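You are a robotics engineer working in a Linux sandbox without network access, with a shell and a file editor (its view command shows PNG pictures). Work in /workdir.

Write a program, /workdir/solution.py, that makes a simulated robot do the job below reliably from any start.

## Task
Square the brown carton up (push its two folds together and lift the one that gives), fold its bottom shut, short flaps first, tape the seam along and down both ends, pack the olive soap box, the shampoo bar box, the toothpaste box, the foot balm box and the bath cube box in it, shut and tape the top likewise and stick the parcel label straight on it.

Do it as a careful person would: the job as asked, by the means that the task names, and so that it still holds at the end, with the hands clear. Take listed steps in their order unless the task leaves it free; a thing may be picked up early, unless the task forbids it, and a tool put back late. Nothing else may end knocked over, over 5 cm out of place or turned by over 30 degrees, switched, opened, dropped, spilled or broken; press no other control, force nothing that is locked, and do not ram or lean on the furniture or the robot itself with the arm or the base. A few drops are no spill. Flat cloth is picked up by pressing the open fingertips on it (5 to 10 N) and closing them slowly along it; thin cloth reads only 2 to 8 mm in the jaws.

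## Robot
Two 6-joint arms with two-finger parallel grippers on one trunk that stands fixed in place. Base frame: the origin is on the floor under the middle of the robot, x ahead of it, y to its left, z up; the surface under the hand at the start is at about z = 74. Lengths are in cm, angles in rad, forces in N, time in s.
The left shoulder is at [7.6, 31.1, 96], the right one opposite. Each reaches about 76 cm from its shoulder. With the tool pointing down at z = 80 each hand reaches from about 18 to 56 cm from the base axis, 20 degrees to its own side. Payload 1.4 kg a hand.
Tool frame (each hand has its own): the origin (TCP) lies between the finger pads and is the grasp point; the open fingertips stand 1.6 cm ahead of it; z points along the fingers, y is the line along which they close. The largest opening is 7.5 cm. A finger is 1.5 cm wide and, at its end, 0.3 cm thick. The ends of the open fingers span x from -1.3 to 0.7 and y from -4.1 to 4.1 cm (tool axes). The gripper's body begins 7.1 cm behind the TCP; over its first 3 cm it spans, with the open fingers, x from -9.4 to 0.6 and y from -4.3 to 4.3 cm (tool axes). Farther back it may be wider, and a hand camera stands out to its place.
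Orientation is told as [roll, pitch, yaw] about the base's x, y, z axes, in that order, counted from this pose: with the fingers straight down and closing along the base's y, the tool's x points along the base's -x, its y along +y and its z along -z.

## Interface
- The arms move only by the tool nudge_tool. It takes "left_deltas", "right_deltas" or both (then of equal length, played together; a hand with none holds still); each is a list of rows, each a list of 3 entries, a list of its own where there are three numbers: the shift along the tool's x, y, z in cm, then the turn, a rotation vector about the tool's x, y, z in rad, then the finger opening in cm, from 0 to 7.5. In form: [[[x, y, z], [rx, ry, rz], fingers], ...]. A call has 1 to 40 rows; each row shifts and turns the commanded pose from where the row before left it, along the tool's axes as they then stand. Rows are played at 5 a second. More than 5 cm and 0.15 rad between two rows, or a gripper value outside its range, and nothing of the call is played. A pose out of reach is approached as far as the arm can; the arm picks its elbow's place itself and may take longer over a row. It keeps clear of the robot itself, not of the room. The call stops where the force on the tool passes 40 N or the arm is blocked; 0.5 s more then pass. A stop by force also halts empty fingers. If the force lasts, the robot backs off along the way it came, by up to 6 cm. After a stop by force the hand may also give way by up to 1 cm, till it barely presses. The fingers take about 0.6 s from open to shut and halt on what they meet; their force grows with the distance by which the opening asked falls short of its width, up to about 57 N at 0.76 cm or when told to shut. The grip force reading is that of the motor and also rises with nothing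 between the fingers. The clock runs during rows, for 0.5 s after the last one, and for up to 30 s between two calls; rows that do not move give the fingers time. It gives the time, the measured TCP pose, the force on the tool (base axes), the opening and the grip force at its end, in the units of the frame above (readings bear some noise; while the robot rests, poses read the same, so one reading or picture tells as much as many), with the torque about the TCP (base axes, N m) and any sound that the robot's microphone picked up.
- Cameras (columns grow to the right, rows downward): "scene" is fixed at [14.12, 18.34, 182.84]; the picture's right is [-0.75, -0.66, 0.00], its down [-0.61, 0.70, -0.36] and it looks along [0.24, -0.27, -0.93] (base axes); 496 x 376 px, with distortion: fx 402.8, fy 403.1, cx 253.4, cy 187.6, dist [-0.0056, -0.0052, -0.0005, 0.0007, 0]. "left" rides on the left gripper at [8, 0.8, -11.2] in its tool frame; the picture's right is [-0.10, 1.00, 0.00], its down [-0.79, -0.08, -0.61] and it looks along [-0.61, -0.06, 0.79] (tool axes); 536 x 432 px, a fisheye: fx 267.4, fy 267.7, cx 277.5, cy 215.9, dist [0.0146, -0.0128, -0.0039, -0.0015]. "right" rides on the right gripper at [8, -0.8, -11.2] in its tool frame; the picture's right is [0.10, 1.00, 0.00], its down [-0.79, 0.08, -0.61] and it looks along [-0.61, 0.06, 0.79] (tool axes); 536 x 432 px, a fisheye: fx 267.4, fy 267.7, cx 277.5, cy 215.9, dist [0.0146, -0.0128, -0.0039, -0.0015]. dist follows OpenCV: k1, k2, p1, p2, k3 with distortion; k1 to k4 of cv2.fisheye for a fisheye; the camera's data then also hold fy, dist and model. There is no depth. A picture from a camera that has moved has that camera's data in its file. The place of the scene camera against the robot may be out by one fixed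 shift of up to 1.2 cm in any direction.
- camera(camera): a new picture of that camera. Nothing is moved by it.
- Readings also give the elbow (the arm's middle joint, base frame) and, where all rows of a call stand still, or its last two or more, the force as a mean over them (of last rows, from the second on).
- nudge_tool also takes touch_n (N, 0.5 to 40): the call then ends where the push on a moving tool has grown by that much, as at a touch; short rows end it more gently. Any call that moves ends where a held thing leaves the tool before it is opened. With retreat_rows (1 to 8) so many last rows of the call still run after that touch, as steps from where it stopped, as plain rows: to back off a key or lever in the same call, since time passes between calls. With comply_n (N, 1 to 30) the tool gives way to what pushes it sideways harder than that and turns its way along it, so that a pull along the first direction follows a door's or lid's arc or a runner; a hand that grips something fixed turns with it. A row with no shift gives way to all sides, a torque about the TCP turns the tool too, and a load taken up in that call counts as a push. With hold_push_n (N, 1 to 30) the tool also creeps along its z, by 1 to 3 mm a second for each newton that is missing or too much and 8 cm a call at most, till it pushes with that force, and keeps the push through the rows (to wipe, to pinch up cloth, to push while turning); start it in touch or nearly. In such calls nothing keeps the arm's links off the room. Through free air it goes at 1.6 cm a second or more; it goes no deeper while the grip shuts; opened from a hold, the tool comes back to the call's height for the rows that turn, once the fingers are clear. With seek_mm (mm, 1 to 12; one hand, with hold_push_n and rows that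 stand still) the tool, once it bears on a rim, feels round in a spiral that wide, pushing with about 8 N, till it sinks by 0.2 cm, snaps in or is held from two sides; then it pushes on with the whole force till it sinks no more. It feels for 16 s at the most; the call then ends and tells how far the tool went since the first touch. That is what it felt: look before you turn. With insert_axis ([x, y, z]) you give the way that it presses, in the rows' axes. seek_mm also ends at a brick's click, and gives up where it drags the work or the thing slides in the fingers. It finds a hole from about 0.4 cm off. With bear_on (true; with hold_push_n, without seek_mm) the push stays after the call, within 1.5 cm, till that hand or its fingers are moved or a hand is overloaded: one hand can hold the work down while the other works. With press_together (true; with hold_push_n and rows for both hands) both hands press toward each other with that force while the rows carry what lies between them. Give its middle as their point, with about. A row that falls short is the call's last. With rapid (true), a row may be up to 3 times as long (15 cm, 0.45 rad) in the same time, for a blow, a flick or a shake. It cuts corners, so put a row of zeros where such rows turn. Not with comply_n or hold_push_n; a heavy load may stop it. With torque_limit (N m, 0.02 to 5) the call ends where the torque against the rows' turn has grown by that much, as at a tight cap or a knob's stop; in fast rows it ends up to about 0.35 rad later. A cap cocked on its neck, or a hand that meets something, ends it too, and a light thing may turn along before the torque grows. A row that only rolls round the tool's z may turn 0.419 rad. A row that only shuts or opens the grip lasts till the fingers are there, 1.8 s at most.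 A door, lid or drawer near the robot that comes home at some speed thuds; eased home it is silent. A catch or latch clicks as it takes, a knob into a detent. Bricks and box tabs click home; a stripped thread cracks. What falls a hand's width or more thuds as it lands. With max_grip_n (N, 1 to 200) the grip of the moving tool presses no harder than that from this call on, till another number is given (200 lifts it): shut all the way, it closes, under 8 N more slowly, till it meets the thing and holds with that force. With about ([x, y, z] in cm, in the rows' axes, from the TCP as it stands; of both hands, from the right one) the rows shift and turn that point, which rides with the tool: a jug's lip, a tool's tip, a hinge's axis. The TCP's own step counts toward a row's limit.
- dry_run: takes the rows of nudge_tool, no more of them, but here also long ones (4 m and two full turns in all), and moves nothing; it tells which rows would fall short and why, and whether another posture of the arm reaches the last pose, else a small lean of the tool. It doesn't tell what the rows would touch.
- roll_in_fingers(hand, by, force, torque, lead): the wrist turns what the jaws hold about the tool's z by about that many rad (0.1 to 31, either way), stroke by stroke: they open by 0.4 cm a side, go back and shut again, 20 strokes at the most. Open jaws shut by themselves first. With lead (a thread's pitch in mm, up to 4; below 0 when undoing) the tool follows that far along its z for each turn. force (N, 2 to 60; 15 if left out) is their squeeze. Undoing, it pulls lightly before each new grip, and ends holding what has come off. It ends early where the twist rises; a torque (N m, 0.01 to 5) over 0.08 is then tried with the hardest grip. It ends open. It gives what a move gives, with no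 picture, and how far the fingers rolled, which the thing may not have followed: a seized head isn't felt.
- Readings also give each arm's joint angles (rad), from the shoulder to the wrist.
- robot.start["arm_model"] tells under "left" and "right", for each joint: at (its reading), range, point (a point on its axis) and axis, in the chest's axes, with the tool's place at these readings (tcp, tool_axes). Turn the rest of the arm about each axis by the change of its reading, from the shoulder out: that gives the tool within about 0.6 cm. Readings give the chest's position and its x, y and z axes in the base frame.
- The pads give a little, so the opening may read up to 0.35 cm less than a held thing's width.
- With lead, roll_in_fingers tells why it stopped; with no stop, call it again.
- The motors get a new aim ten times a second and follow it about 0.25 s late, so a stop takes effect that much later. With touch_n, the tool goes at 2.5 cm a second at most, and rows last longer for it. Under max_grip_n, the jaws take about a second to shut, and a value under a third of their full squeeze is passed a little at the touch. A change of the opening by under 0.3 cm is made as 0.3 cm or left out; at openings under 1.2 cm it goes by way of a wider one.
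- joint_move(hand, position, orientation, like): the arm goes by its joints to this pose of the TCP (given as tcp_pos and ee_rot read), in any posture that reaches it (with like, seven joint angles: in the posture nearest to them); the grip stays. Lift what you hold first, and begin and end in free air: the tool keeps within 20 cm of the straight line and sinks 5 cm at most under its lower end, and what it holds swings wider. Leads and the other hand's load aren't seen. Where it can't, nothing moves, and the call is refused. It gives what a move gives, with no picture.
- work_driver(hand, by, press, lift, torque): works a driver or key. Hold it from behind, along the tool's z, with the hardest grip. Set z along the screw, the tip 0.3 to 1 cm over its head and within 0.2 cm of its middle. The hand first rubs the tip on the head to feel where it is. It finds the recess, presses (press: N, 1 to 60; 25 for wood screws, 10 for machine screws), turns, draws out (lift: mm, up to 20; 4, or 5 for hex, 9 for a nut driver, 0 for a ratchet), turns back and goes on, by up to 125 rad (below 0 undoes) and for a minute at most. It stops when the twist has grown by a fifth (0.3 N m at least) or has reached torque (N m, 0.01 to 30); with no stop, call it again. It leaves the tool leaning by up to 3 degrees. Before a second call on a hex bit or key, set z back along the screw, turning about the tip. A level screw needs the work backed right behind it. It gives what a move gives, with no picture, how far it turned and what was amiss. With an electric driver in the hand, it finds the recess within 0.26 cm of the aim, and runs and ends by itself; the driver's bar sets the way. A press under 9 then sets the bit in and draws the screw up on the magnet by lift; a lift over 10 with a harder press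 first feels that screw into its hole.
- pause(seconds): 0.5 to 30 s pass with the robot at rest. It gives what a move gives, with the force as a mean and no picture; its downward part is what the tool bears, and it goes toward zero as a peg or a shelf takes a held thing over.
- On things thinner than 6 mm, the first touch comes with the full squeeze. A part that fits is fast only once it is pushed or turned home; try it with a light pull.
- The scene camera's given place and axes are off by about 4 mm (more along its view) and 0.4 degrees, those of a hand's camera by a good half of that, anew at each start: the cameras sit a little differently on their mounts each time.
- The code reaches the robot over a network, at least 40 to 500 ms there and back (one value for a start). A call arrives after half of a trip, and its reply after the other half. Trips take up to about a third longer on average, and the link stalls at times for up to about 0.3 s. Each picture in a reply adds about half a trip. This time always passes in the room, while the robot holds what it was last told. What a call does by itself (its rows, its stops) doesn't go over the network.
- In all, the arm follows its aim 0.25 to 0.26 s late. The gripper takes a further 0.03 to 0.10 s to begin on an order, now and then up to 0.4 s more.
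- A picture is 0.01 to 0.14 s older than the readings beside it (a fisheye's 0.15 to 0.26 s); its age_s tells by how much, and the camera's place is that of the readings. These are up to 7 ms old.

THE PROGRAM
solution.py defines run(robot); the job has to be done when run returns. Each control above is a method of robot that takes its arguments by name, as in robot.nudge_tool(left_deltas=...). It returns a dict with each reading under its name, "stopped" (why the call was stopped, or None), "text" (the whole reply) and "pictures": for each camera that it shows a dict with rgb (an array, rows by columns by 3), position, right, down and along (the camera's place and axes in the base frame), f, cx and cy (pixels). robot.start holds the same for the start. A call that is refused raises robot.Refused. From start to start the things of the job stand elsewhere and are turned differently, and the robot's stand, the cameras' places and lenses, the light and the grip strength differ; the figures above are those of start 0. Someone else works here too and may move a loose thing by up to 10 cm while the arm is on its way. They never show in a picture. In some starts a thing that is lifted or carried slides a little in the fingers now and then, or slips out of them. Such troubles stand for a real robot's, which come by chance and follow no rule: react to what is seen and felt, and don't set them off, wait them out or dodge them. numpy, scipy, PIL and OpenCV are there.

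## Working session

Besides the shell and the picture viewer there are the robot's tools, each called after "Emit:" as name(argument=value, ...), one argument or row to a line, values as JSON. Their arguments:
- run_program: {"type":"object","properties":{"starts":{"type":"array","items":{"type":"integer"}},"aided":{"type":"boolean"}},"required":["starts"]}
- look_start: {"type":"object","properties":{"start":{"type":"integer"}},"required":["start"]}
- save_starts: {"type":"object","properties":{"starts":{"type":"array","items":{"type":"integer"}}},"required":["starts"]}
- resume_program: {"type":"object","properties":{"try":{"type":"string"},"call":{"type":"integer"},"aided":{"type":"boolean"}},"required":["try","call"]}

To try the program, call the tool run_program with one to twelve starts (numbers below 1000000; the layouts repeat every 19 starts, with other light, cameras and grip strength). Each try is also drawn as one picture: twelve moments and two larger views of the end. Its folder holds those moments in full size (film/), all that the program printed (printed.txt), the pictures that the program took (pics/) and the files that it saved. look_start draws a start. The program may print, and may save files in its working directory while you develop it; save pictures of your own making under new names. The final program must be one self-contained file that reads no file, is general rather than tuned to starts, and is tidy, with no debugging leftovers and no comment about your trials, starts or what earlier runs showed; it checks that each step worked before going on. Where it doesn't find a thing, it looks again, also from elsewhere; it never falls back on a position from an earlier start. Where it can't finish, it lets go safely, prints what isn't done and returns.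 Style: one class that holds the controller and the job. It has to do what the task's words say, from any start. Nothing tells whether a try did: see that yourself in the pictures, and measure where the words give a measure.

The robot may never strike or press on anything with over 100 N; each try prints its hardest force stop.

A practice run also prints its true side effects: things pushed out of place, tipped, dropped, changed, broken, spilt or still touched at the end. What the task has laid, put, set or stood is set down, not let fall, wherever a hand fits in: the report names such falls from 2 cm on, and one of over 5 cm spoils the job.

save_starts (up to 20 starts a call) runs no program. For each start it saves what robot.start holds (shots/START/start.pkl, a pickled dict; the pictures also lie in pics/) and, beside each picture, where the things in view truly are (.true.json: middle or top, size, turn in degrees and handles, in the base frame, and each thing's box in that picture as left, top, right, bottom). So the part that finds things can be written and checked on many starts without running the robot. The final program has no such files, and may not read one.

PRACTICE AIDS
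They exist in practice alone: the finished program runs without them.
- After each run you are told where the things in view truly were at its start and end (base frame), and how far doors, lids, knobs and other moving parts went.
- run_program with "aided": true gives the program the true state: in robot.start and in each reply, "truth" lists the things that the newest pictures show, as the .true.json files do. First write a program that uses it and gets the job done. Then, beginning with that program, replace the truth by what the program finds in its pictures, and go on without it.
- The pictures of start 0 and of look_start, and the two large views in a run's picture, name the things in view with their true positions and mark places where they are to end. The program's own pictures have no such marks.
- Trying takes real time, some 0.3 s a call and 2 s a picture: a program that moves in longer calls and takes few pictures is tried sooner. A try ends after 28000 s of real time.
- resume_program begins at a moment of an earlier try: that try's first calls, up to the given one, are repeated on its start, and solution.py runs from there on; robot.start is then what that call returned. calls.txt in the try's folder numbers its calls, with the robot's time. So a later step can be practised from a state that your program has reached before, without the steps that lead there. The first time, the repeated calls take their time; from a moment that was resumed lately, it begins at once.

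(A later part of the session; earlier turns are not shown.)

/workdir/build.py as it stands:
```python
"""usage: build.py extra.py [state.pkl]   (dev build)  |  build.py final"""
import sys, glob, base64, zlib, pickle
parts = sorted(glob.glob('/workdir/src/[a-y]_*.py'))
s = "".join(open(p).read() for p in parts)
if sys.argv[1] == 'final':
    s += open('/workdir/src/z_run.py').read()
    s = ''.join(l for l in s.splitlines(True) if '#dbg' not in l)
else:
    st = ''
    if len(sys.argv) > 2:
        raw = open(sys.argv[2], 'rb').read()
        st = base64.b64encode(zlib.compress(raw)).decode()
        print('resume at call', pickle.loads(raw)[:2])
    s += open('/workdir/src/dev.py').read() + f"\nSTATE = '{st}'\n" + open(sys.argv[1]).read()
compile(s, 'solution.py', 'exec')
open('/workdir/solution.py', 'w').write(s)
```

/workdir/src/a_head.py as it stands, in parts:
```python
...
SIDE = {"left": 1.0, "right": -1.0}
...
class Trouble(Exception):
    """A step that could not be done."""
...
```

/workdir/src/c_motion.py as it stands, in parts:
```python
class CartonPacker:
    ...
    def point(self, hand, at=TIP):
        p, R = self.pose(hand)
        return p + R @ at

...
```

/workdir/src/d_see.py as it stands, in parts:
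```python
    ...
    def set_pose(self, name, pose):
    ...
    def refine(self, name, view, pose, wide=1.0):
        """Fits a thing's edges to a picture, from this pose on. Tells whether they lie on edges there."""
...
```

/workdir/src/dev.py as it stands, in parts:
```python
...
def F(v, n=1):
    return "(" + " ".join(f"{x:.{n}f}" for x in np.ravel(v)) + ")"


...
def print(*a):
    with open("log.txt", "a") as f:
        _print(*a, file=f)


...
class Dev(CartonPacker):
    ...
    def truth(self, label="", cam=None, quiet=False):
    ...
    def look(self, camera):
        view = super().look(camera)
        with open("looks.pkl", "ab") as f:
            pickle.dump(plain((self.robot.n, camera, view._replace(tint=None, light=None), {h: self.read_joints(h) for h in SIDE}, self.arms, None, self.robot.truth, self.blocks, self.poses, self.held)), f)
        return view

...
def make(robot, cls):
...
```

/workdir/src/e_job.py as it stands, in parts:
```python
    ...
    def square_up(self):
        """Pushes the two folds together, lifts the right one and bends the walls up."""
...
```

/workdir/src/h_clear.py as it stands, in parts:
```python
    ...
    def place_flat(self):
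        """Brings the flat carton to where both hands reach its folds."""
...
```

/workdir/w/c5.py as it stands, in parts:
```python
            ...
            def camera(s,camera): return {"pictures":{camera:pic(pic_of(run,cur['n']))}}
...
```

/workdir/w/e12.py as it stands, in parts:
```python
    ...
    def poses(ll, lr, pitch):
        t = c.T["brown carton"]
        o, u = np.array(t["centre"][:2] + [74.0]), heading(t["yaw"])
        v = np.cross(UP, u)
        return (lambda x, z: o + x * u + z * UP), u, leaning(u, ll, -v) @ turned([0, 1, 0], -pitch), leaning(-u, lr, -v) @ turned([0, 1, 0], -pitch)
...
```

```bash
cd /workdir; cat src/h_clear.py src/y_job.py
```

```text
    # ---------------------------------------------------------------- making room

    def room(self, points, ignore=()):
        """The least distance of these points from the things."""
        return min(block_distance(block, points).min() for name, blocks in self.blocks.items()
                   if name not in (*ignore, "robot") for block in blocks)

    def table_margin(self, points):
        return min(cv2.pointPolygonTest(self.table, (float(x), float(y)), True) for x, y in points)

    def push_round(self, name):
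        """Turns a box that lies crosswise at the end of the arms' reach till it points at a shoulder: one of its ends
        is pushed away, or drawn nearer with the fingers hooked over it."""
        box, pose = self.blocks[name][0], self.poses[name]

        def away(hand):
            return unit((box.centre - SHOULDERS[hand]) * [1, 1, 0])

        def swing(hand, quarter, angle):
            """The box's pivot, the spot to push, the way to push it, and the turn that comes of it."""
            end = turned(UP, 90 * quarter) @ box.R[:, 0]
            turn = angle * np.sign(np.cross(end, away(hand))[2])
            way, length = np.sign(turn) * np.cross(UP, end), box.half[quarter % 2]
            return box.centre - 0.8 * length * end, 1.5 * length * end - box.half[1 - quarter % 2] * way, way, turn

        def cost(hand, *option):
            pivot, _, _, turn = swing(hand, *option)
            self.set_pose(name, [*(pivot + turned(UP, turn) @ (box.centre - pivot))[:2], pose[2] + turn])
            grips = self.box_grips(name, hand, loosely=True) if self.room(outline(self.blocks[name]), (name,)) > 0 else []
            self.set_pose(name, pose)
            return 0.5 * (hand == "right") + (option[1] < 0) + abs(turn) / 100 - grips[0][0] if grips else np.inf

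        def plan(hand, option, *posture):
            pivot, spot, way, turn = swing(hand, *option)
            R = tilted(*posture, away(hand))
            steps = (((0, 3.5, 4), (0, 2.2, 0.2), (0, 0.1, 0.2), (0.5, 0.1, 0.2), (1, 0.1, 0.2), (1, 2, 0.5), (1, 3, 4))
                     if option[1] > 0 else ((0, 0, 4), (0, 1.4, 2), (0, 1.4, 0.2), (0.5, 1.6, 0), (1, 1.6, 0), (1, 2, 2), (1, 2, 4)))
            return [fingertip(pivot + turned(UP, share * turn) @ (spot - off * way) + z * UP, R, 0.0) for share, off, z in steps]

        pushing = choices(graded((90, 180, 270)), graded(range(40, 71, 10), 50, 60), graded((-15, 0, 15), 0, 50))
        hooking = choices(graded((180,)), graded(range(35, 56, 5), 35, 30), graded((0,)))
        found = []
        for hand in SIDE:
            swings = itertools.product((0, 1, 2, 3) if box.half[0] < 3 else (0, 2), (-50, -35, 20, 35, 50, 65))
            options = [(price + more, (option, *posture)) for option in swings if (price := cost(hand, *option)) < np.inf
                       for more, posture in (pushing if option[1] > 0 else hooking)]
            found += [(score, hand, aims) for score, _, aims in self.ranked(hand, plan, sorted(options), (name,), enough=1.0)]
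        if not found:
            raise NoWay(f"there is no way to reach the {name}")
        _, hand, aims = max(found, key=lambda f: f[0])
        self.park(OTHER[hand])
        self.travel(**{hand: aims[0]})
        self.move(**{hand: aims[1:]}, step=1.2)
        self.locate(name)

    def fetch(self, name):
        """Brings a box to the left of the site, if need be by way of the right hand."""
        for _ in range(4):
            with contextlib.suppress(NoWay):
                return self.put_aside("left", name)
            self.park("left")
            if np.linalg.norm(self.poses[name][:2] - SHOULDERS["left"][:2]) > 52:
                with contextlib.suppress(NoWay):
                    self.put_aside("right", name)
                    self.park("right")
                    continue
            self.push_round(name)
        self.put_aside("left", name)

    def clear_site(self, wait=False):
        """Moves the boxes that are in the carton's way, and those that are far off."""
        def far(name):
            return np.linalg.norm(self.poses[name][:2] - SHOULDERS["left"][:2])

        for name in sorted(set(BOXES) - set(self.packed), key=far):
            if corners(self.blocks[name])[:, 1].min() < 17 or far(name) > 58:
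                try:
                    self.fetch(name)
                except NoWay:
                    if not wait:
                        raise

    def place_flat(self):
        """Brings the flat carton to where both hands reach its folds."""
        def cost(pose):
            sweep = moved([level_block(0, 0, 78, (39, 26, 8)), level_block(0, 0, 78, (52, 8, 8))], *pose)
            off = (pose - [*place, yaw + 2.5 * (pose[0] - place[0])]) / [4.0, 6.0, 5.0]
            return off @ off + max(2.5 - self.room(outline(sweep), CARTON), 0) ** 2

        place, yaw = self.site("flat")
        best = min((np.array([*place + [x, y], yaw + 2.5 * x]) for x in (-3.5, -2, 0, 2) for y in range(-4, 11, 2)), key=cost)
        for _ in range(3):
            self.locate("flat")
            if cost(self.poses["flat"]) < cost(best) + 1.2:
                return
            self.slide_flat(best[:2], best[2])
        self.locate("flat")

    def slide_flat(self, place, yaw):
        """Presses on the flat carton with both hands and slides it to a place, round what is in the way."""
        start = self.carton
        shift, swing = np.array([*(place - start.centre[:2]), 0.0]), wrapped(yaw - bearing(start.R[:, 0]))

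        def slid(x, y, turn):
            return start._replace(centre=start.centre + shift * [x, y, 0], R=turned(UP, turn * swing) @ start.R)

        def way(via):
            return [slid(*shares) for shares in (*np.linspace(0, via, 4)[1:], *np.linspace(via, 1, 4)[1:])]

        def worth(via):
            rooms = [min(self.room(outline(panels(tube)), CARTON), 3.0) for tube in way(via)]
            return sum(rooms) - np.abs(np.array(via) - 0.5).sum()

        stages = way(max(itertools.product((0.5, 0.0, 1.0), repeat=3), key=worth))

        def plan(hand, along, *posture):
            def pressing(tube, z, push):
                spot = np.array([*(tube.centre - SIDE[hand] * along * tube.R[:, 0])[:2], TABLE + 3 * CARD + z])
                R = tube.R @ start.R.T @ tilted(*posture, heading(-40 * SIDE[hand]))
                return fingertip(spot, R, 2.0, -push * UP)

            aims = [pressing(tube, 0, 7) for tube in (start, *stages)]
            pulls = [b._replace(push=b.push + 2.2 * unit(b.p + b.R @ TIP - a.p - a.R @ TIP + 1e-6))
                     for a, b in itertools.pairwise(aims)]
            return [pressing(start, 4, 0), aims[0], *pulls, aims[-1], pressing(stages[-1], 0, 0), pressing(stages[-1], 4, 0)]

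        options = choices(graded((8, 12, 16), 12, 30), graded((0, 180)), graded(range(0, 51, 10), 0, 60), graded((0,)))
        chosen = self.choose_pair(plan, options, "slide the flat carton", CARTON, need=0.0, enough=0.0)
        aims = {hand: plan(hand, *chosen[hand]) for hand in SIDE}
        self.approach(**{hand: aims[hand][0] for hand in SIDE})
        self.move(**{hand: aims[hand][1] for hand in SIDE}, step=1.5)
        self.dbg("pressed", *SIDE)  #dbg
        self.move(**{hand: aims[hand][2:-3] for hand in SIDE}, step=1.5, rest=2)
        self.dbg("slid", *SIDE)  #dbg
        self.move(**{hand: aims[hand][-3:] for hand in SIDE}, step=1.5)
        self.set_pose("flat", [*place, yaw])

    # ---------------------------------------------------------------- the job

    def withdraw(self):
        """Sets down what the hands carry, lets go of all else and takes the hands away."""
        def back_off(hand, *shifts):
            ways = [aim for aim in (self.shifted(hand, by) for by in shifts) if self.rate(hand, [aim])[0] > 0.02]
            if ways:
                self.move(**{hand: ways[0]}, step=1.5)

        for hand in SIDE:
            if self.carrying[hand] and self.carrying[hand][0] == "carton":
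                self.carrying[hand] = None
                back_off(hand, -3.0 * UP)
            if self.carrying[hand] and self.carrying[hand][0] != "label" and self.opening(hand) < 1.2:
                self.held[hand] = self.carrying[hand] = None
        for hand in sorted(SIDE, key=lambda hand: not self.carrying[hand]):
            self.take_up(hand, self.aim[hand].gap)
            if self.carrying[hand]:
                back_off(hand, 10 * UP, 6 * UP, 3 * UP)
            elif np.abs(self.joints(hand) - PARKED).max() > 0.1:
                self.fingers(hand, min(self.opening(hand) + 2.5, 7.5) if self.opening(hand) > 0.1 else 0.0)
                back_off(hand, 2 * UP - 4 * self.aim[hand].R[:, 2], 5 * UP)
        self.park(*(hand for hand in SIDE if not self.carrying[hand]))
        for hand in SIDE:
            if self.carrying[hand] and self.carrying[hand][0] == "gun":
                self.lay_gun(self.poses["gun"])
            elif self.carrying[hand] and self.carrying[hand][0] in BOXES:
                self.park(hand)
                view = self.look("scene")
                for name in set(BOXES) - {*self.packed, self.carrying[hand][0]}:
                    self.find(name, view)
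                self.put_aside(hand, self.carrying[hand][0])
        self.park()

    def look_over(self):
        """Finds the carton and the loose things anew."""
        if self.table is None:
            return
        if self.carton.shear < 10:
            self.locate("flat")
            view = self.look("scene")
        else:
            standing = self.carton.R[2, 2] > 0.5 and (max(self.carton.flaps) > 0 or self.packed)
            view = self.see_carton(*part_shut(self.carton) if standing else tumbled(self.carton))
        for name in ("gun", *BOXES):
            if name not in self.packed and not (name in self.blocks and self.refine(name, view, self.poses[name])):
                self.locate(name, view)

    def make_room(self):
        """Takes the gun and the boxes out of the carton's way."""
        self.ready_gun()
        self.clear_site(wait=True)
        self.place_flat()
        self.clear_site()

    def open_carton(self):
        """Squares the carton up and stands it on the site with its bottom flaps on top."""
        for _ in range(8):
            tube, (place, yaw) = self.carton, self.site("fold")
            if tube.R[2, 2] > 0.5:
                if abs(tube.shear - 90) < 4:
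                    return
                self.shear_square(place, yaw)
            elif tube.shear > 22:
                self.stand_up(place, yaw + 12)
            else:
                self.place_flat()
                self.square_up()
            self.see_carton(tube)
        raise Trouble("the carton does not stay square")

    def bring_to(self, name):
        for _ in range(3):
            if self.is_at(name):
                return
            tube = self.carton
            self.swing_round(*self.site(name))
            self.see_carton(tube)

    def fold_shut(self):
        """Folds the flaps at the upper end, the short ones first."""
        self.let_flaps_up()
        if max(self.carton.flaps[1::2]) < 30:
            self.bring_to("fold")
            most = min(152 + 4 * self.tries, 160)
            self.shut_short_flaps(left=most, right=108 if self.carton.shut else most)
            self.see_carton()
            self.bring_to("tape")
        self.shut_long_flaps()
        self.see_carton(*part_shut(self.carton))

    def tape_shut(self):
        """Tapes the seam at the upper end."""
        if self.tries:
            if min(self.carton.flaps) > 80 and self.taped():
                return
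            self.fold_shut()
        self.locate("gun")
        self.ready_gun()
        self.take_gun()
        self.tape()
        self.park("left")
        self.lay_gun(self.poses["gun"])
        if not self.taped():
            self.let_flaps_up()
            raise Trouble("the tape does not lie along the seam and down both ends")

    def turn_over(self):
        """Stands the carton on its taped bottom."""
        if not self.carton.shut:
            self.note(self.carton._replace(R=self.carton.R * [1, -1, -1], shear=90.0, shut=True, flaps=(0, 0, 0, 0)))
        for _ in range(5):
            if self.carton.R[2, 2] > 0.5:
                return
            if self.carton.R[2, 2] < -0.5:
                self.tip_over()
            else:
                self.stand_up(*self.site("pack"))
            self.see_carton(*tumbled(self.carton))
        raise Trouble("the carton does not come to stand on its bottom")

    def pack_box(self, name):
        """Packs a box, and sees that it lies in the carton."""
        self.clear_site()
        self.bring_to("pack")
        before, mishap = self.contents(), None
        try:
            try:
                self.pack(name)
            except NoWay:
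                self.fetch(name)
                self.pack(name)
        except Trouble as trouble:
            mishap = trouble
            self.withdraw()
        changed = ndimage.binary_opening(np.linalg.norm(self.contents() - before, axis=-1) > 0.2, iterations=2)
        print("   changed", changed.sum() / 4)  #dbg
        if changed.sum() < 30 and (mishap or self.find(name, self.look("scene"))):
            raise mishap or Trouble(f"the {name} is not in the carton")
        self.packed.append(name)
        self.dbg_packed()  #dbg

    def stick_label(self):
        """Sticks the label on, and sees that it lies straight."""
        if self.carrying["right"] or not self.label_shows():
            if not self.carrying["right"]:
                self.take_label()
            self.lay_label()
            if not self.label_shows():
                raise Trouble("the label is not on the carton")
        self.press_label()
        self.see_carton()
        if not self.label_shows():
            raise Trouble("the label does not stay on the carton")
        askew = abs(wrapped(self.poses["label"][2] - bearing(self.carton.R[:, 0]), 180))
        if askew > 8:
            print(f"The label has stuck {askew:.0f} degrees askew.")

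    def attempt(self, step):
        """Does a step. After a trouble it lets go, looks again and takes the step up anew. Tells whether it is done."""
        for self.tries in range(5):
            try:
                if self.tries:
                    self.withdraw()
                    self.look_over()
                step()
                return True
            except (Trouble, self.robot.Refused) as trouble:
                self.dbg_trouble(trouble)  #dbg
                print(f"Trouble: {trouble}.")
        return False

    def steps(self):
        return [("find the things", self.survey), ("make room", self.make_room),
                ("square the carton up", self.open_carton), ("fold the bottom shut", self.fold_shut),
                ("tape the bottom", self.tape_shut), ("turn the carton over", self.turn_over),
                *((f"pack the {name}", functools.partial(self.pack_box, name)) for name in PLACES),
                ("fold the top shut", self.fold_shut), ("tape the top", self.tape_shut),
                ("put the tape gun back", self.return_gun), ("stick the label on", self.stick_label)]

    def run(self):
        """Does the steps in their order; where one cannot be done, it leaves things safe and says what is left."""
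        steps = self.steps()
        for k, (_, step) in enumerate(steps):
            if not self.attempt(step):
                self.attempt(self.withdraw)
                if self.gun_home is not None and step != self.return_gun:
                    self.attempt(self.return_gun)
                print("Not done: " + "; ".join(what for what, _ in steps[k:]) + ".")
                return
        print("The carton is packed, taped and labelled.")
```

```bash
cd /workdir; cat src/d_see.py
```

```text
    # ---------------------------------------------------------------- seeing

    def look(self, camera):
        """A new picture, with the camera where it is known to be."""
        picture = self.robot.camera(camera=camera)["pictures"][camera]
        balls = []
        for hand in SIDE:
            tool = self.tool_balls(hand, self.opening(hand))
            centres, radii = arm_balls(self.arms[hand], self.read_joints(hand),
                                       tool[tool[:, 0] < 1] if hand == camera else tool)
            balls.append(np.column_stack([centres, radii + (0.25 if hand == camera else 1.5)]))
        view = developed(picture, np.vstack(balls))
        if camera == "scene":
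            return view
        (read_p, read_R), (p, R) = chain(AS_READ[camera], self.read_joints(camera))[2:], self.pose(camera)
        return view._replace(position=p + R @ ((view.position - read_p) @ read_R + self.arms[camera].eye),
                             R=R @ read_R.T @ view.R)

    def screens(self, *but):
        """What may hide a thing or be taken for it."""
        but += CARTON if "flat" in but or "label" in but else ()
        names = ("feeder", "leaflet", "gun", "toothpaste box", "walls", "short flaps", "long flaps")
        return [PLATE] + [block for name in names if name not in but for block in self.blocks.get(name, ())]

    def set_pose(self, name, pose):
        self.poses[name] = np.array(pose, float)
        if name == "flat":
            u = heading(pose[2])
            self.note(on_table(Tube(np.array([*pose[:2], 0.0]), np.column_stack([u, UP, np.cross(u, UP)]), 2.0, False,
                                    (0, 0, 0, 0))))
        else:
            self.blocks[name] = moved(bulk_of(name), *pose)

    def refine(self, name, view, pose, wide=1.0):
        """Fits a thing's edges to a picture, from this pose on. Tells whether they lie on edges there."""
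        parts = [("white", [SHEET])] if name == "leaflet" else looks_of(name)
        colours, blocks = zip(*((colour, block) for colour, blocks in parts for block in blocks))
        screens = self.screens(name)
        values, rise = [*pose, 0.0], 0.6 if view.lens[3] else 0.01
        for spread in ((0.5 * wide, 0.5 * wide, 5, rise), (0.25 * wide, 0.25 * wide, 3, rise / 2)):
            fit = fit_edges(lambda v: (view, moved(blocks, *v)), colours, values, spread, screens, rounds=3)
            values, pose, support = fit.values, fit.values[:3], fit.support
        self.dbg_found(name, view, F(values[3]), support, pose)  #dbg
        shown = min(in_sight(view, outline(moved(blocks, *pose)), [PLATE]).mean() for _, blocks in parts)
        if support < (0.4 if name == "leaflet" else 0.65) or shown < 0.25:
            return False
        if name in self.poses and name not in ("gun", "feeder"):
            period = 90 if name in BOXES and BOXES[name][0] < 6 else 180
            pose[2] = self.poses[name][2] + wrapped(pose[2] - self.poses[name][2], period)
        self.set_pose(name, pose)
        return True

    def find(self, name, view, near=None, reach=16):
        """Looks for a thing on the table in a picture, all over or near a place. Tells whether it is there."""
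        parts, screens = looks_of(name), self.screens(name)
        yaws = {"gun": range(-120, 91, 10), "feeder": range(-90, 91, 10), "leaflet": range(-70, 71, 5),
                "flat": range(-175, 0, 5)}.get(name, range(0, 180, 10))
        askew = {"leaflet": 22, "feeder": 75}.get(name, 180)
        middle, reach = ((45, -10), 64) if near is None else (near, reach)
        score, *pose = search(view, parts, np.array(middle, float), reach, yaws, screens, askew)
        if np.hypot(*np.subtract(pose[:2], middle)) > 2:
            score, *pose = search(view, parts, np.array(pose[:2]), 5, yaws, screens, askew)
        if name in self.poses:
            unturned = search(view, parts, np.array(pose[:2]), 5, [self.poses[name][2]], screens, askew)
            score, *pose = unturned if unturned[0] > score - 0.04 else (score, *pose)
        self.score = score  #dbg
        if name == "leaflet":
            return score > 0.15 and self.refine(name, view, pose, 4.0)
        least = 0.55 if name == "gun" else 0.42 if name in BOXES and not view.lens[3] else 0.28
        return score > least and self.refine(name, view, pose)

    def confirm(self, name, camera):
        """Takes a last look at a thing before the hand goes for it."""
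        before, view = self.poses[name], self.look(camera)
        if not (self.refine(name, view, before, 1.6) or self.find(name, view, before[:2], 12)):
            raise Trouble(f"the {name} is not where it was")
        if np.linalg.norm((self.poses[name] - before) * [1, 1, 0.1]) > 4:
            raise Trouble(f"the {name} has been moved")

    def locate(self, name, view=None):
        """Finds a thing with the scene camera, or else with the hands' cameras."""
        if view is None:
            self.park()
            view = self.look("scene")
        if name in self.poses and self.find(name, view, self.poses[name][:2], 12) or self.find(name, view):
            return
        spots = [(38, -55), (55, -48), (20, -55), (60, -30), (42, -10), (24, 5), (62, 0), (28, 28), (55, 25), (42, 45)]
        likely = self.poses.get(name, (42, 25) if name in BOXES else (44, -48))[:2]
        for spot in sorted([likely, *spots], key=lambda spot: np.hypot(*np.subtract(spot, likely))):
            hand = "left" if spot[1] > 0 else "right"
            if self.look_at(hand, np.array([*spot, TABLE]), 34) and self.find(name, self.look(hand), spot, 22):
                return
        raise Trouble(f"the {name} is not to be seen")

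    def look_at(self, hand, target, far, like=(180, 10, 0), face=UP):
        """Brings a hand's camera to look at a point on a face of something, in a posture like the given one.
        Tells whether there is a way to."""
        sight = heading(25 if face[2] else 39) @ [[0, 0, 1], [-1, 0, 0], [0, 0, 0]]

        def axes(*posture):
            return tilted(*posture, unit((target - SHOULDERS[hand]) * [1, 1, 0]))

        def plan(_, *posture):
            return [fingertip(target - far * axes(*posture) @ sight, axes(*posture), 7.5, None, CAMERA)]

        options = choices(graded(range(0, 360, 30), like[0], 100), graded(range(-30, 61, 15), like[1], 60),
                          graded(range(-50, 51, 25), like[2], 80))
        options = [(cost, posture) for cost, posture in options if -axes(*posture) @ sight @ face > 0.3 + 0.2 * face[2]]
        found = self.ranked(hand, plan, options, need=2.0, enough=4.0)
        if found:
            self.travel(**{hand: found[0][2][0]}, rest=2)
        return bool(found)

    def survey(self):
        """Finds all things, and how the arms and the scene camera are out."""
        self.park()
        view = self.look("scene")
        names = ("leaflet", "feeder", "gun", "flat", *BOXES)
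        missing = [name for name in names if not self.find(name, view)]
        if "flat" in missing:
            self.locate("flat", view)
        for hand in SIDE:
            self.calibrate(hand, [name for name in names if name not in missing and name != "leaflet"])
            self.park(hand)
        view = self.look("scene")
        for name in names[1:]:
            self.locate(name, view)
        self.table = table_outline(view, [pose[:2] for pose in self.poses.values()])
        grid = np.array([(x, y, TABLE + 1.5) for x in range(22, 63, 3) for y in range(-5, 56, 3)])
        self.spots = grid[in_sight(view, grid, [PLATE])]

    def calibrate(self, hand, names):
        """Looks at the things in several postures, and works out how the arm differs from its readings."""
        parts = [(colour, block) for name in names if name != "flat" for colour, blocks in looks_of(name)
                 for block in moved(blocks, *self.poses[name])] + [("card", block) for block in panels(self.carton)]
        colours, blocks = zip(*parts)
        side, sightings, errors = SIDE[hand], [], np.zeros(12)

        def arm_with(values):
            """The arm for errors that are counted in their usual sizes. Its tool is near to where it is read."""
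            offsets = np.radians([0, 0.4, 0.6, 0, 0, 0] + values[:6] * [0.8, 0.6, 0.6, 3.5, 1.7, 1.7])
            astray = chain(AS_READ[hand], WORKING + offsets)[2] - chain(AS_READ[hand], WORKING)[2]
            return Arm(side, SHOULDERS[hand] - astray + values[6:9] * [0.9, 1.0, 0.3], offsets, 0.25 * values[9:])

        def misses(values):
            arm, (q, seen_p, seen_R, weights) = arm_with(values), map(np.array, zip(*sightings))
            p, R = chain(arm, q)[2:]
            off = np.hstack([p + R @ arm.eye - seen_p, np.degrees(rotvec(R @ np.swapaxes(seen_R, 1, 2)))])
            off = np.einsum("nij,nj->ni", weights, off)
            return np.append(values, off / (1 + dot(off, off)[:, None] / 16) ** 0.4)

        middle = np.array([*self.carton.centre[:2], TABLE]) + [0, 6 * side, 0]
        for *like, x, y, far in SIGHTINGS:
            if not self.look_at(hand, middle + [x, side * y, 0], far, like):
                continue
            view, (p, R) = self.look(hand), self.pose(hand)
            p = p + R @ self.arms[hand].eye

            def model(values):
                twist, tcp = cv2.Rodrigues(np.radians(values[3:]))[0], p + values[:3]
                balls = np.column_stack([tcp + (view.balls[:, :3] - p) @ twist.T, view.balls[:, 3]])
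                return view._replace(position=tcp + twist @ (view.position - p), R=twist @ view.R, balls=balls), blocks

            fit = fit_edges(model, colours, np.zeros(6), [1.0] * 3 + [3.5] * 3, [PLATE], folds=0.3, rounds=7)
            print("   calibrate", hand, F(fit.values), F(fit.support, 2), fit.count)  #dbg
            if fit.support > 0.6 and fit.count > 80:
                spread = fit.covariance + np.diag([0.12] * 3 + [0.25] * 3) ** 2
                sightings.append((self.read_joints(hand), p + fit.values[:3],
                                  cv2.Rodrigues(np.radians(fit.values[3:]))[0] @ R, np.linalg.inv(np.linalg.cholesky(spread))))
                errors, q = least_squares(misses, errors).x, self.joints(hand)
                self.arms[hand] = arm_with(errors)
                self.aim[hand] = Aim(*chain(self.arms[hand], q)[2:], self.aim[hand].gap, np.zeros(3), TIP)
        if len(sightings) < 4:
            raise Trouble(f"the {hand} hand's camera does not show the things as they are expected")
        print("   offsets", F(errors), "misses", F(np.linalg.norm(misses(errors)[12:].reshape(-1, 6), axis=1)))  #dbg

    def carton_evidence(self):
        """A new picture of the scene camera, what may hide the carton in it, and where it shows the carton."""
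        view, screens = self.look("scene"), self.screens(*CARTON, "toothpaste box")
        boxes = [block for name in BOXES for block in self.blocks.get(name, ())]
        return view, screens, card_evidence(view, screens + boxes)

    def approach(self, **aims):
        """Takes hands to the carton, and makes sure that it is still there."""
        self.travel(**aims)
        view, _, evidence = self.carton_evidence()
        here, (best, tube) = match_carton(view, evidence, self.carton, 1.5)[0], match_carton(view, evidence, self.carton, 12)
        print("      still", F([best / max(here, 1), np.linalg.norm(tube.centre - self.carton.centre)], 2))  #dbg
        if best > 1.15 * here and np.linalg.norm(tube.centre - self.carton.centre) > 3:
            raise Trouble("the carton has been moved")

    def see_carton(self, *others):
        """Finds the carton about where it is taken to be or farther off, as it is taken to be or in another shape.
        Its flaps show too poorly from above to be judged by the picture. Gives the picture."""
        self.park()
        view, screens, evidence = self.carton_evidence()
        found, expected = [], self.carton
        for turns, reach, doubt in ((range(-12, 13, 4), 6, 0.0), (range(-90, 90, 6), 25, 0.03)):
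            for shape in (expected, *others):
                tube, support = self.fit_carton(view, evidence, screens, shape, turns, reach)
                agreement = self.carton_agrees(view, evidence, tube)
                odd = max(shape.flaps) < 30 and not self.top_agrees(view, tube)
                found.append((agreement + 0.25 * support - doubt - 0.02 * (shape is not expected) - 0.2 * odd,
                              agreement, support, tube))
            score, agreement, support, tube = max(found, key=lambda f: f[0])
            if agreement > 0.88 and support > 0.6 and score > 1.02:
                break
        self.dbg_carton(view, expected, tube, support, agreement, [f[0] for f in found])  #dbg
        if agreement < 0.8:
            raise Trouble("the carton is not in a shape that can be made out")
        self.note(on_table(tube._replace(flaps=expected.flaps)))
        self.table = table_outline(view, self.table[:, 0])
        return view

    @staticmethod
    def carton_agrees(view, evidence, tube):
        """The share of the carton's picture, as seen or as modelled, in which the two agree."""
        mask = shadow_of(view, panels(tube)) > 0
        regions = ndimage.label(ndimage.binary_opening(evidence > 0.1))[0]
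        seen = np.isin(regions, regions[mask]) & (regions > 0)
        hull = cv2.fillConvexPoly(np.uint8(mask), cv2.convexHull(np.int32(project(view, corners(panels(tube))))), 1)
        seen &= mask | (hull == 0)
        mask &= evidence != 0
        return (mask & seen).sum() / max((mask | seen).sum(), 1)

    @staticmethod
    def top_agrees(view, tube):
        """Whether the carton's top shows what it should: a plain wall, the taped bottom or the way in."""
        blocks, upright = panels(tube), round(tube.R[2, 2])
        middle = tube.centre if upright else max(blocks[:4], key=lambda wall: wall.centre[2]).centre
        along, aside = np.meshgrid(np.arange(-8, 8.1), np.arange(-4, 4.1))
        pixels = project(view, [*middle[:2], corners(blocks)[:, 2].max()] + along[..., None] * tube.R[:, 0]
                         + aside[..., None] * np.cross(UP, tube.R[:, 0]))
        tan, light = sampled(view.tint @ unit(TINTS["tape"]), pixels), sampled(view.light, pixels)
        tape, card = (tan > 0.62) & (light > -0.7), (tan > 0.2) & (light > -0.38)
        print('      top', upright, F([np.mean(tape | card), tape.mean()], 2))  #dbg
        shown = 1 if np.mean(tape | card) < 0.7 else -1 if tape.mean() > 0.15 else 0
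        return shown == upright

    @staticmethod
    def fit_carton(view, evidence, screens, shape, turns, reach):
        """The best fit of the carton, turned by any of these angles and shifted by up to `reach`, and its support."""
        def changed(tube, x=0.0, y=0.0, turn=0.0, shear=0.0, *bends):
            return on_table(tube._replace(centre=tube.centre + [x, y, 0], R=turned(UP, turn) @ tube.R, shear=tube.shear + shear,
                                          flaps=tuple(np.add(tube.flaps, bends or 0))))

        loose = not shape.shut and max(shape.flaps) < 60
        shears = [s for s in range(-24, 25, 8) if 0 < shape.shear + s < 140] if loose else [0]
        _, tube = max((match_carton(view, evidence, changed(shape, 0, 0, turn, shear), reach)
                       for turn in turns for shear in shears), key=lambda found: found[0])
        for scale in (1.0, 0.5):
            spread = scale * np.array([0.6, 0.6, 3.0, 5.0 if loose else 2.5 - 2.4 * tube.shut, *[12.0] * 4])
            fit = fit_edges(lambda v: (view, panels(changed(tube, *v))), ["card"] * 12, np.zeros(8), spread, screens, rounds=3)
            tube = changed(tube, *fit.values)
        return tube, fit.support
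```

View /workdir/runs/078_start217/film.png

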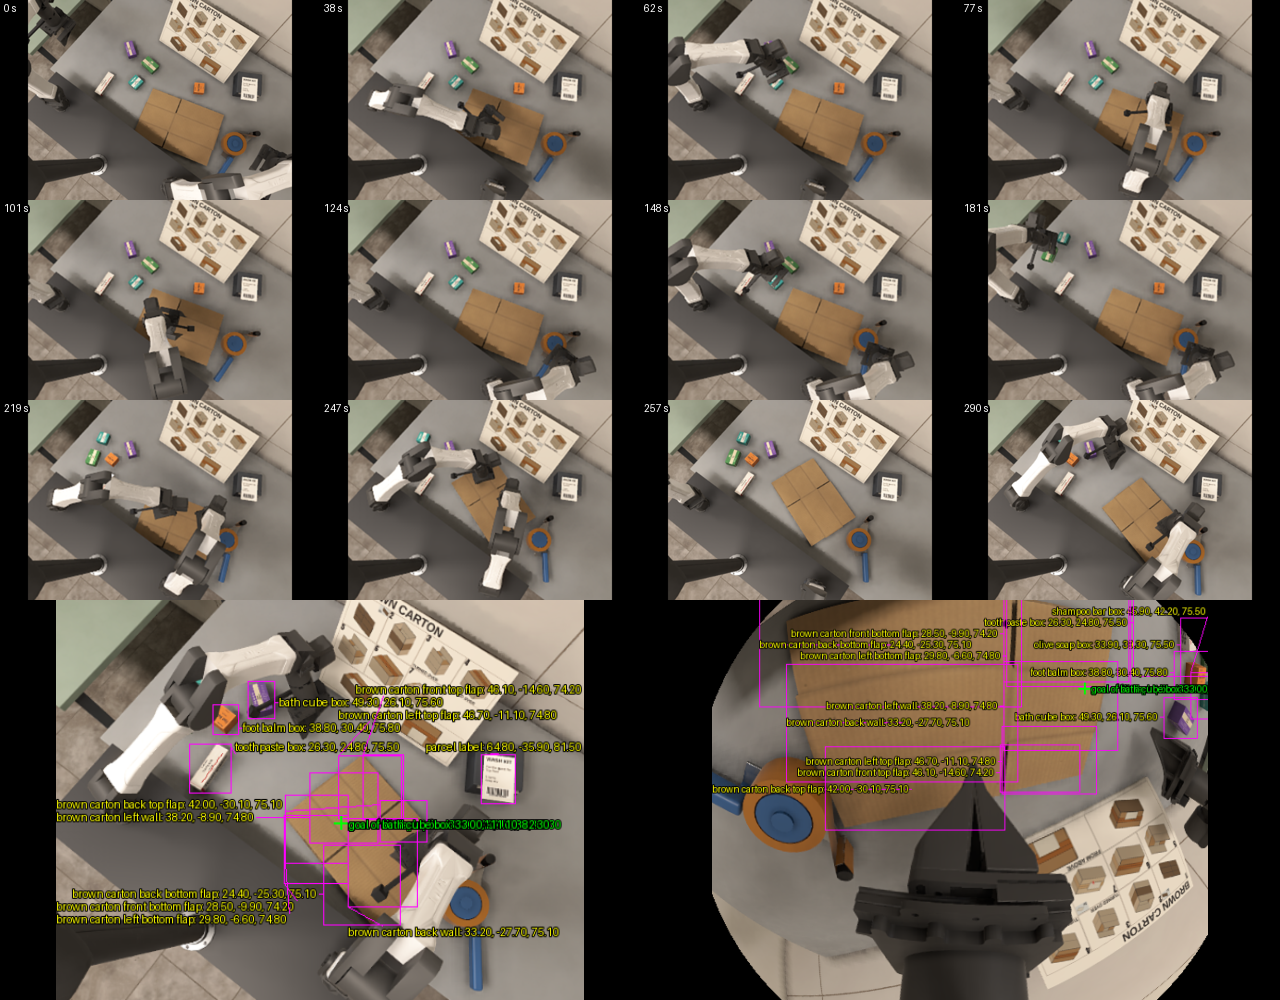

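```bash
cd /workdir; cat > w/e44.py <<'EOF'

def run(robot):
    c, _ = make(robot, Dev)
    c.stage = "x"
    c.robot.camera(camera="scene")
    c.truth("start")
    old = c.move
    def move(**k):
        r = old(**k)
        c.truth("  mv")
        print("         ", *[F(c.point(h), 2) for h in SIDE])
        keep = c.poses["flat"].copy()
        for h in ("right", "left"):
            c.refine("flat", c.look(h), keep, 1.6)
            c.set_pose("flat", keep)
        if c.robot.n > N0 + 11: raise Trouble("enough")
        return r
    N0 = c.robot.n
    c.place_flat()
    c.move = move
    try:
        c.square_up()
    except Trouble: pass
EOF
python3 build.py w/e44.py runs/077_start217/state_room.pkl
```

```text
resume at call (104, 'room')
```

Emit:
resume_program(
  try="077_start217",
  call=104,
  aided=true,
)

```text
start 217: the program ran to its end; ended at 273 s after 15 calls; force stops 0; side effects: none; picture: runs/079_start217/film.png
truly, at the start (base frame, cm): brown carton middle [29.3, -10.4, 74.2], turned -76.0 degrees; olive soap box middle [48.3, 12.2, 75.5], turned 81.0 degrees; brown carton inside top [25.0, -11.5, 82.3], turned -76.0 degrees; shampoo bar box middle [36.2, 12.4, 75.5], turned 173.0 degrees; toothpaste box middle [26.3, 24.8, 75.5], turned 5.0 degrees; foot balm box middle [52.6, -15.8, 75.8], turned 30.0 degrees; bath cube box middle [49.3, 26.1, 75.6], turned 54.0 degrees; parcel label middle [64.8, -35.9, 81.5], turned -63.0 degrees; blue tape gun middle [35.3, -45.3, 76.9], turned -2.0 degrees; brown carton right bottom flap middle [25.6, -31.4, 74.5], turned to -0.0 degrees (shut 90.0, open 0.0); brown carton right wall middle [34.0, -29.4, 74.5], turned to 2.0 degrees (shut 90.0, open 0.0); brown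 carton back bottom flap middle [24.3, -28.1, 75.1], turned to 0.0 degrees (shut 90.0, open 0.0); brown carton back wall middle [33.2, -25.9, 75.1], turned to 178.0 degrees (shut 90.0, open 0.0); brown carton right top flap middle [42.5, -27.2, 74.5], turned to -0.0 degrees (shut 90.0, open 0.0); brown carton back top flap middle [42.1, -23.7, 75.1], turned to 0.0 degrees (shut 90.0, open 0.0)
truly, at the end (base frame, cm): brown carton middle [43.0, -0.7, 74.2], turned -111.0 degrees; brown carton inside top [38.9, 0.9, 82.3], turned -111.0 degrees; shampoo bar box middle [45.9, 42.2, 75.5], turned -163.0 degrees; toothpaste box middle [26.3, 24.8, 75.5], turned 5.0 degrees; foot balm box middle [38.8, 30.4, 75.8], turned 88.0 degrees; bath cube box middle [49.3, 26.1, 75.6], turned 54.0 degrees; parcel label middle [64.8, -35.9, 81.5], turned -63.0 degrees; brown carton right wall middle [35.9, -18.9, 74.5], turned to 2.0 degrees (shut 90.0, open 0.0); brown carton left wall middle [44.3, 2.6, 74.8], turned to 2.0 degrees (shut 90.0, open 0.0); blue tape gun middle [34.0, -40.9, 76.9], turned 32.0 degrees; brown carton right bottom flap middle [27.8, -15.7, 74.5], turned to 0.0 degrees (shut 90.0, open 0.0); brown carton left bottom flap middle [36.2, 5.8, 74.8], turned to 0.0 degrees (shut 90.0, open 0.0); brown carton back wall middle [37.2, -15.6, 75.1], turned to 178.0 degrees (shut 90.0, open 0.0); brown carton left top flap middle [52.4, -0.6, 74.8], turned to 0.0 degrees (shut 90.0, open 0.0); brown carton back bottom flap middle [28.7, -12.2, 75.1], turned to 0.0 degrees (shut 90.0, open 0.0); brown carton back top flap middle [45.7, -18.9, 75.1], turned to 0.0 degrees (shut 90.0, open 0.0)
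truly, parts that move: brown carton right bottom flap turns from 90 (shut) to 0 (open) degrees: -0 at the start, -0 to -0 on the way, 0 at the end; brown carton right wall turns from 90 (shut) to 0 (open) degrees: 2 at the start, 2 to 2 on the way, 2 at the end; brown carton back bottom flap turns from 90 (shut) to 0 (open) degrees: 0 at the start, 0 to 0 on the way, 0 at the end; brown carton back wall turns from 90 (shut) to 0 (open) degrees: 178 at the start, 178 to 178 on the way, 178 at the end; brown carton right top flap turns from 90 (shut) to 0 (open) degrees: -0 at the start, -0 to -0 on the way, 0 at the end; brown carton back top flap turns from 90 (shut) to 0 (open) degrees: 0 at the start, 0 to 0 on the way, 0 at the end; brown carton left wall turns from 90 (shut) to 0 (open) degrees: 2 at the start, 2 to 2 on the way, 2 at the end; brown carton left bottom flap turns from 90 (shut) to 0 (open) degrees: 0 at the start, 0 to 0 on the way, 0 at the end
```

```bash
cd /workdir; cat runs/079_start217/log.txt | cut -c1-200; ls runs/079_start217/pics | grep png; grep -n "calibrate right\|offsets" runs/077_start217/log.txt | cut -c1-200
```

```text
  T105 start wall=0   ('in', [38.9, 0.9, 82.3], -111.0)
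   find[106s] flat 0.83/0.98/(0.0) (41 -8 -111) at (40.5 -7.8 -110.8)
  T107   mv wall=2   ('in', [38.9, 0.9, 82.3], -111.0)
          (48.14 12.99 78.44) (32.89 -28.45 78.35)
   find[108h] flat 0.00/0.82/(-0.5) (40 -7 -113) at (40.4 -7.2 -112.8)
   find[109h] flat 0.00/0.87/(0.1) (40 -8 -112) err (0.2 0.4 -0.6)
      still (1.00 0.00)
  T111   mv wall=2  ([43.0, -0.7, 74.2], -111.0, 0) 
          (48.02 12.83 73.90) (33.00 -28.04 75.11)
   find[112h] flat 0.00/0.79/(-0.7) (40 -7 -113) err (0.3 1.0 -2.3)
   find[113h] flat 0.00/0.84/(0.1) (40 -8 -112) err (0.3 0.4 -1.2)
  T113 floor wall=2  ([43.0, -0.7, 74.2], -111.0, 0) 
       l: (-2.48 -0.10) f=(0.4 -1.6) r: (2.06 1.11) f=(-3.1 -12.1)
  T114   mv wall=2  ([43.0, -0.7, 74.2], -111.0, 0) 
          (48.01 12.85 73.95) (32.66 -27.86 76.38)
   find[115h] flat 0.00/0.83/(-0.5) (41 -7 -113) err (0.4 0.8 -2.1)
   find[116h] flat 0.00/0.81/(0.1) (40 -8 -112) err (0.2 0.4 -1.2)
  T117   mv wall=2  ([43.0, -0.7, 74.2], -111.0, 0) 
          (48.01 12.86 73.95) (33.05 -27.94 76.21)
   find[118h] flat 0.00/0.83/(-0.5) (41 -7 -113) err (0.4 0.8 -2.3)
   find[119h] flat 0.00/0.80/(0.1) (40 -8 -112) err (0.3 0.4 -1.2)
131_scene.png
132_scene.png
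133_scene.png
135_right.png
136_left.png
137_scene.png
139_right.png
140_left.png
142_right.png
143_left.png
145_right.png
146_left.png
21:   offsets (-0.2 -0.0 -1.3 -0.6 0.6 0.8 0.2 0.5 -0.0 0.4 -0.5 -0.8) misses (1.8 1.3 3.3 0.9 1.9 2.7 2.9 1.2 1.7 1.7 3.2)
22:   calibrate right (0.6 0.0 0.7 0.5 -1.0 0.6) (0.86) 624
23:   calibrate right (0.0 0.3 -0.1 -0.4 -0.1 -0.1) (0.91) 358
24:   calibrate right (-0.1 -0.3 -0.2 -0.3 -0.0 0.2) (0.88) 286
25:   calibrate right (-0.0 0.3 -0.1 -0.6 -0.1 -0.2) (0.90) 355
26:   calibrate right (0.0 -0.2 0.1 0.3 -0.2 -0.2) (0.90) 478
27:   calibrate right (0.4 0.2 0.2 0.3 1.0 -0.0) (0.87) 322
28:   calibrate right (0.0 0.1 0.1 0.4 0.8 -0.1) (0.88) 427
29:   calibrate right (-0.3 0.1 -0.4 0.4 -0.4 0.2) (0.87) 315
30:   calibrate right (0.4 -0.2 -0.2 1.5 0.5 0.1) (0.78) 382
31:   calibrate right (0.4 -0.2 -0.2 1.0 -0.5 0.4) (0.65) 441
32:   calibrate right (-0.2 0.1 0.5 0.4 0.7 0.1) (0.91) 443
33:   offsets (0.1 -1.1 -0.1 -0.3 -0.1 -0.3 0.8 0.2 0.5 0.1 -0.7 -2.2) misses (1.4 1.6 2.0 2.3 1.4 3.1 2.0 3.1 3.7 3.5 3.5)
```

```bash
cd /workdir; python3 - <<'EOF'
import cv2, numpy as np
ims=[cv2.imread(f"runs/079_start217/pics/{n}.png") for n in ("135_right","139_right")]
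cv2.imwrite("w/m.png", np.hstack([cv2.resize(i,None,fx=1.3,fy=1.3) for i in ims]))
EOF
```

```text
(no output)
```

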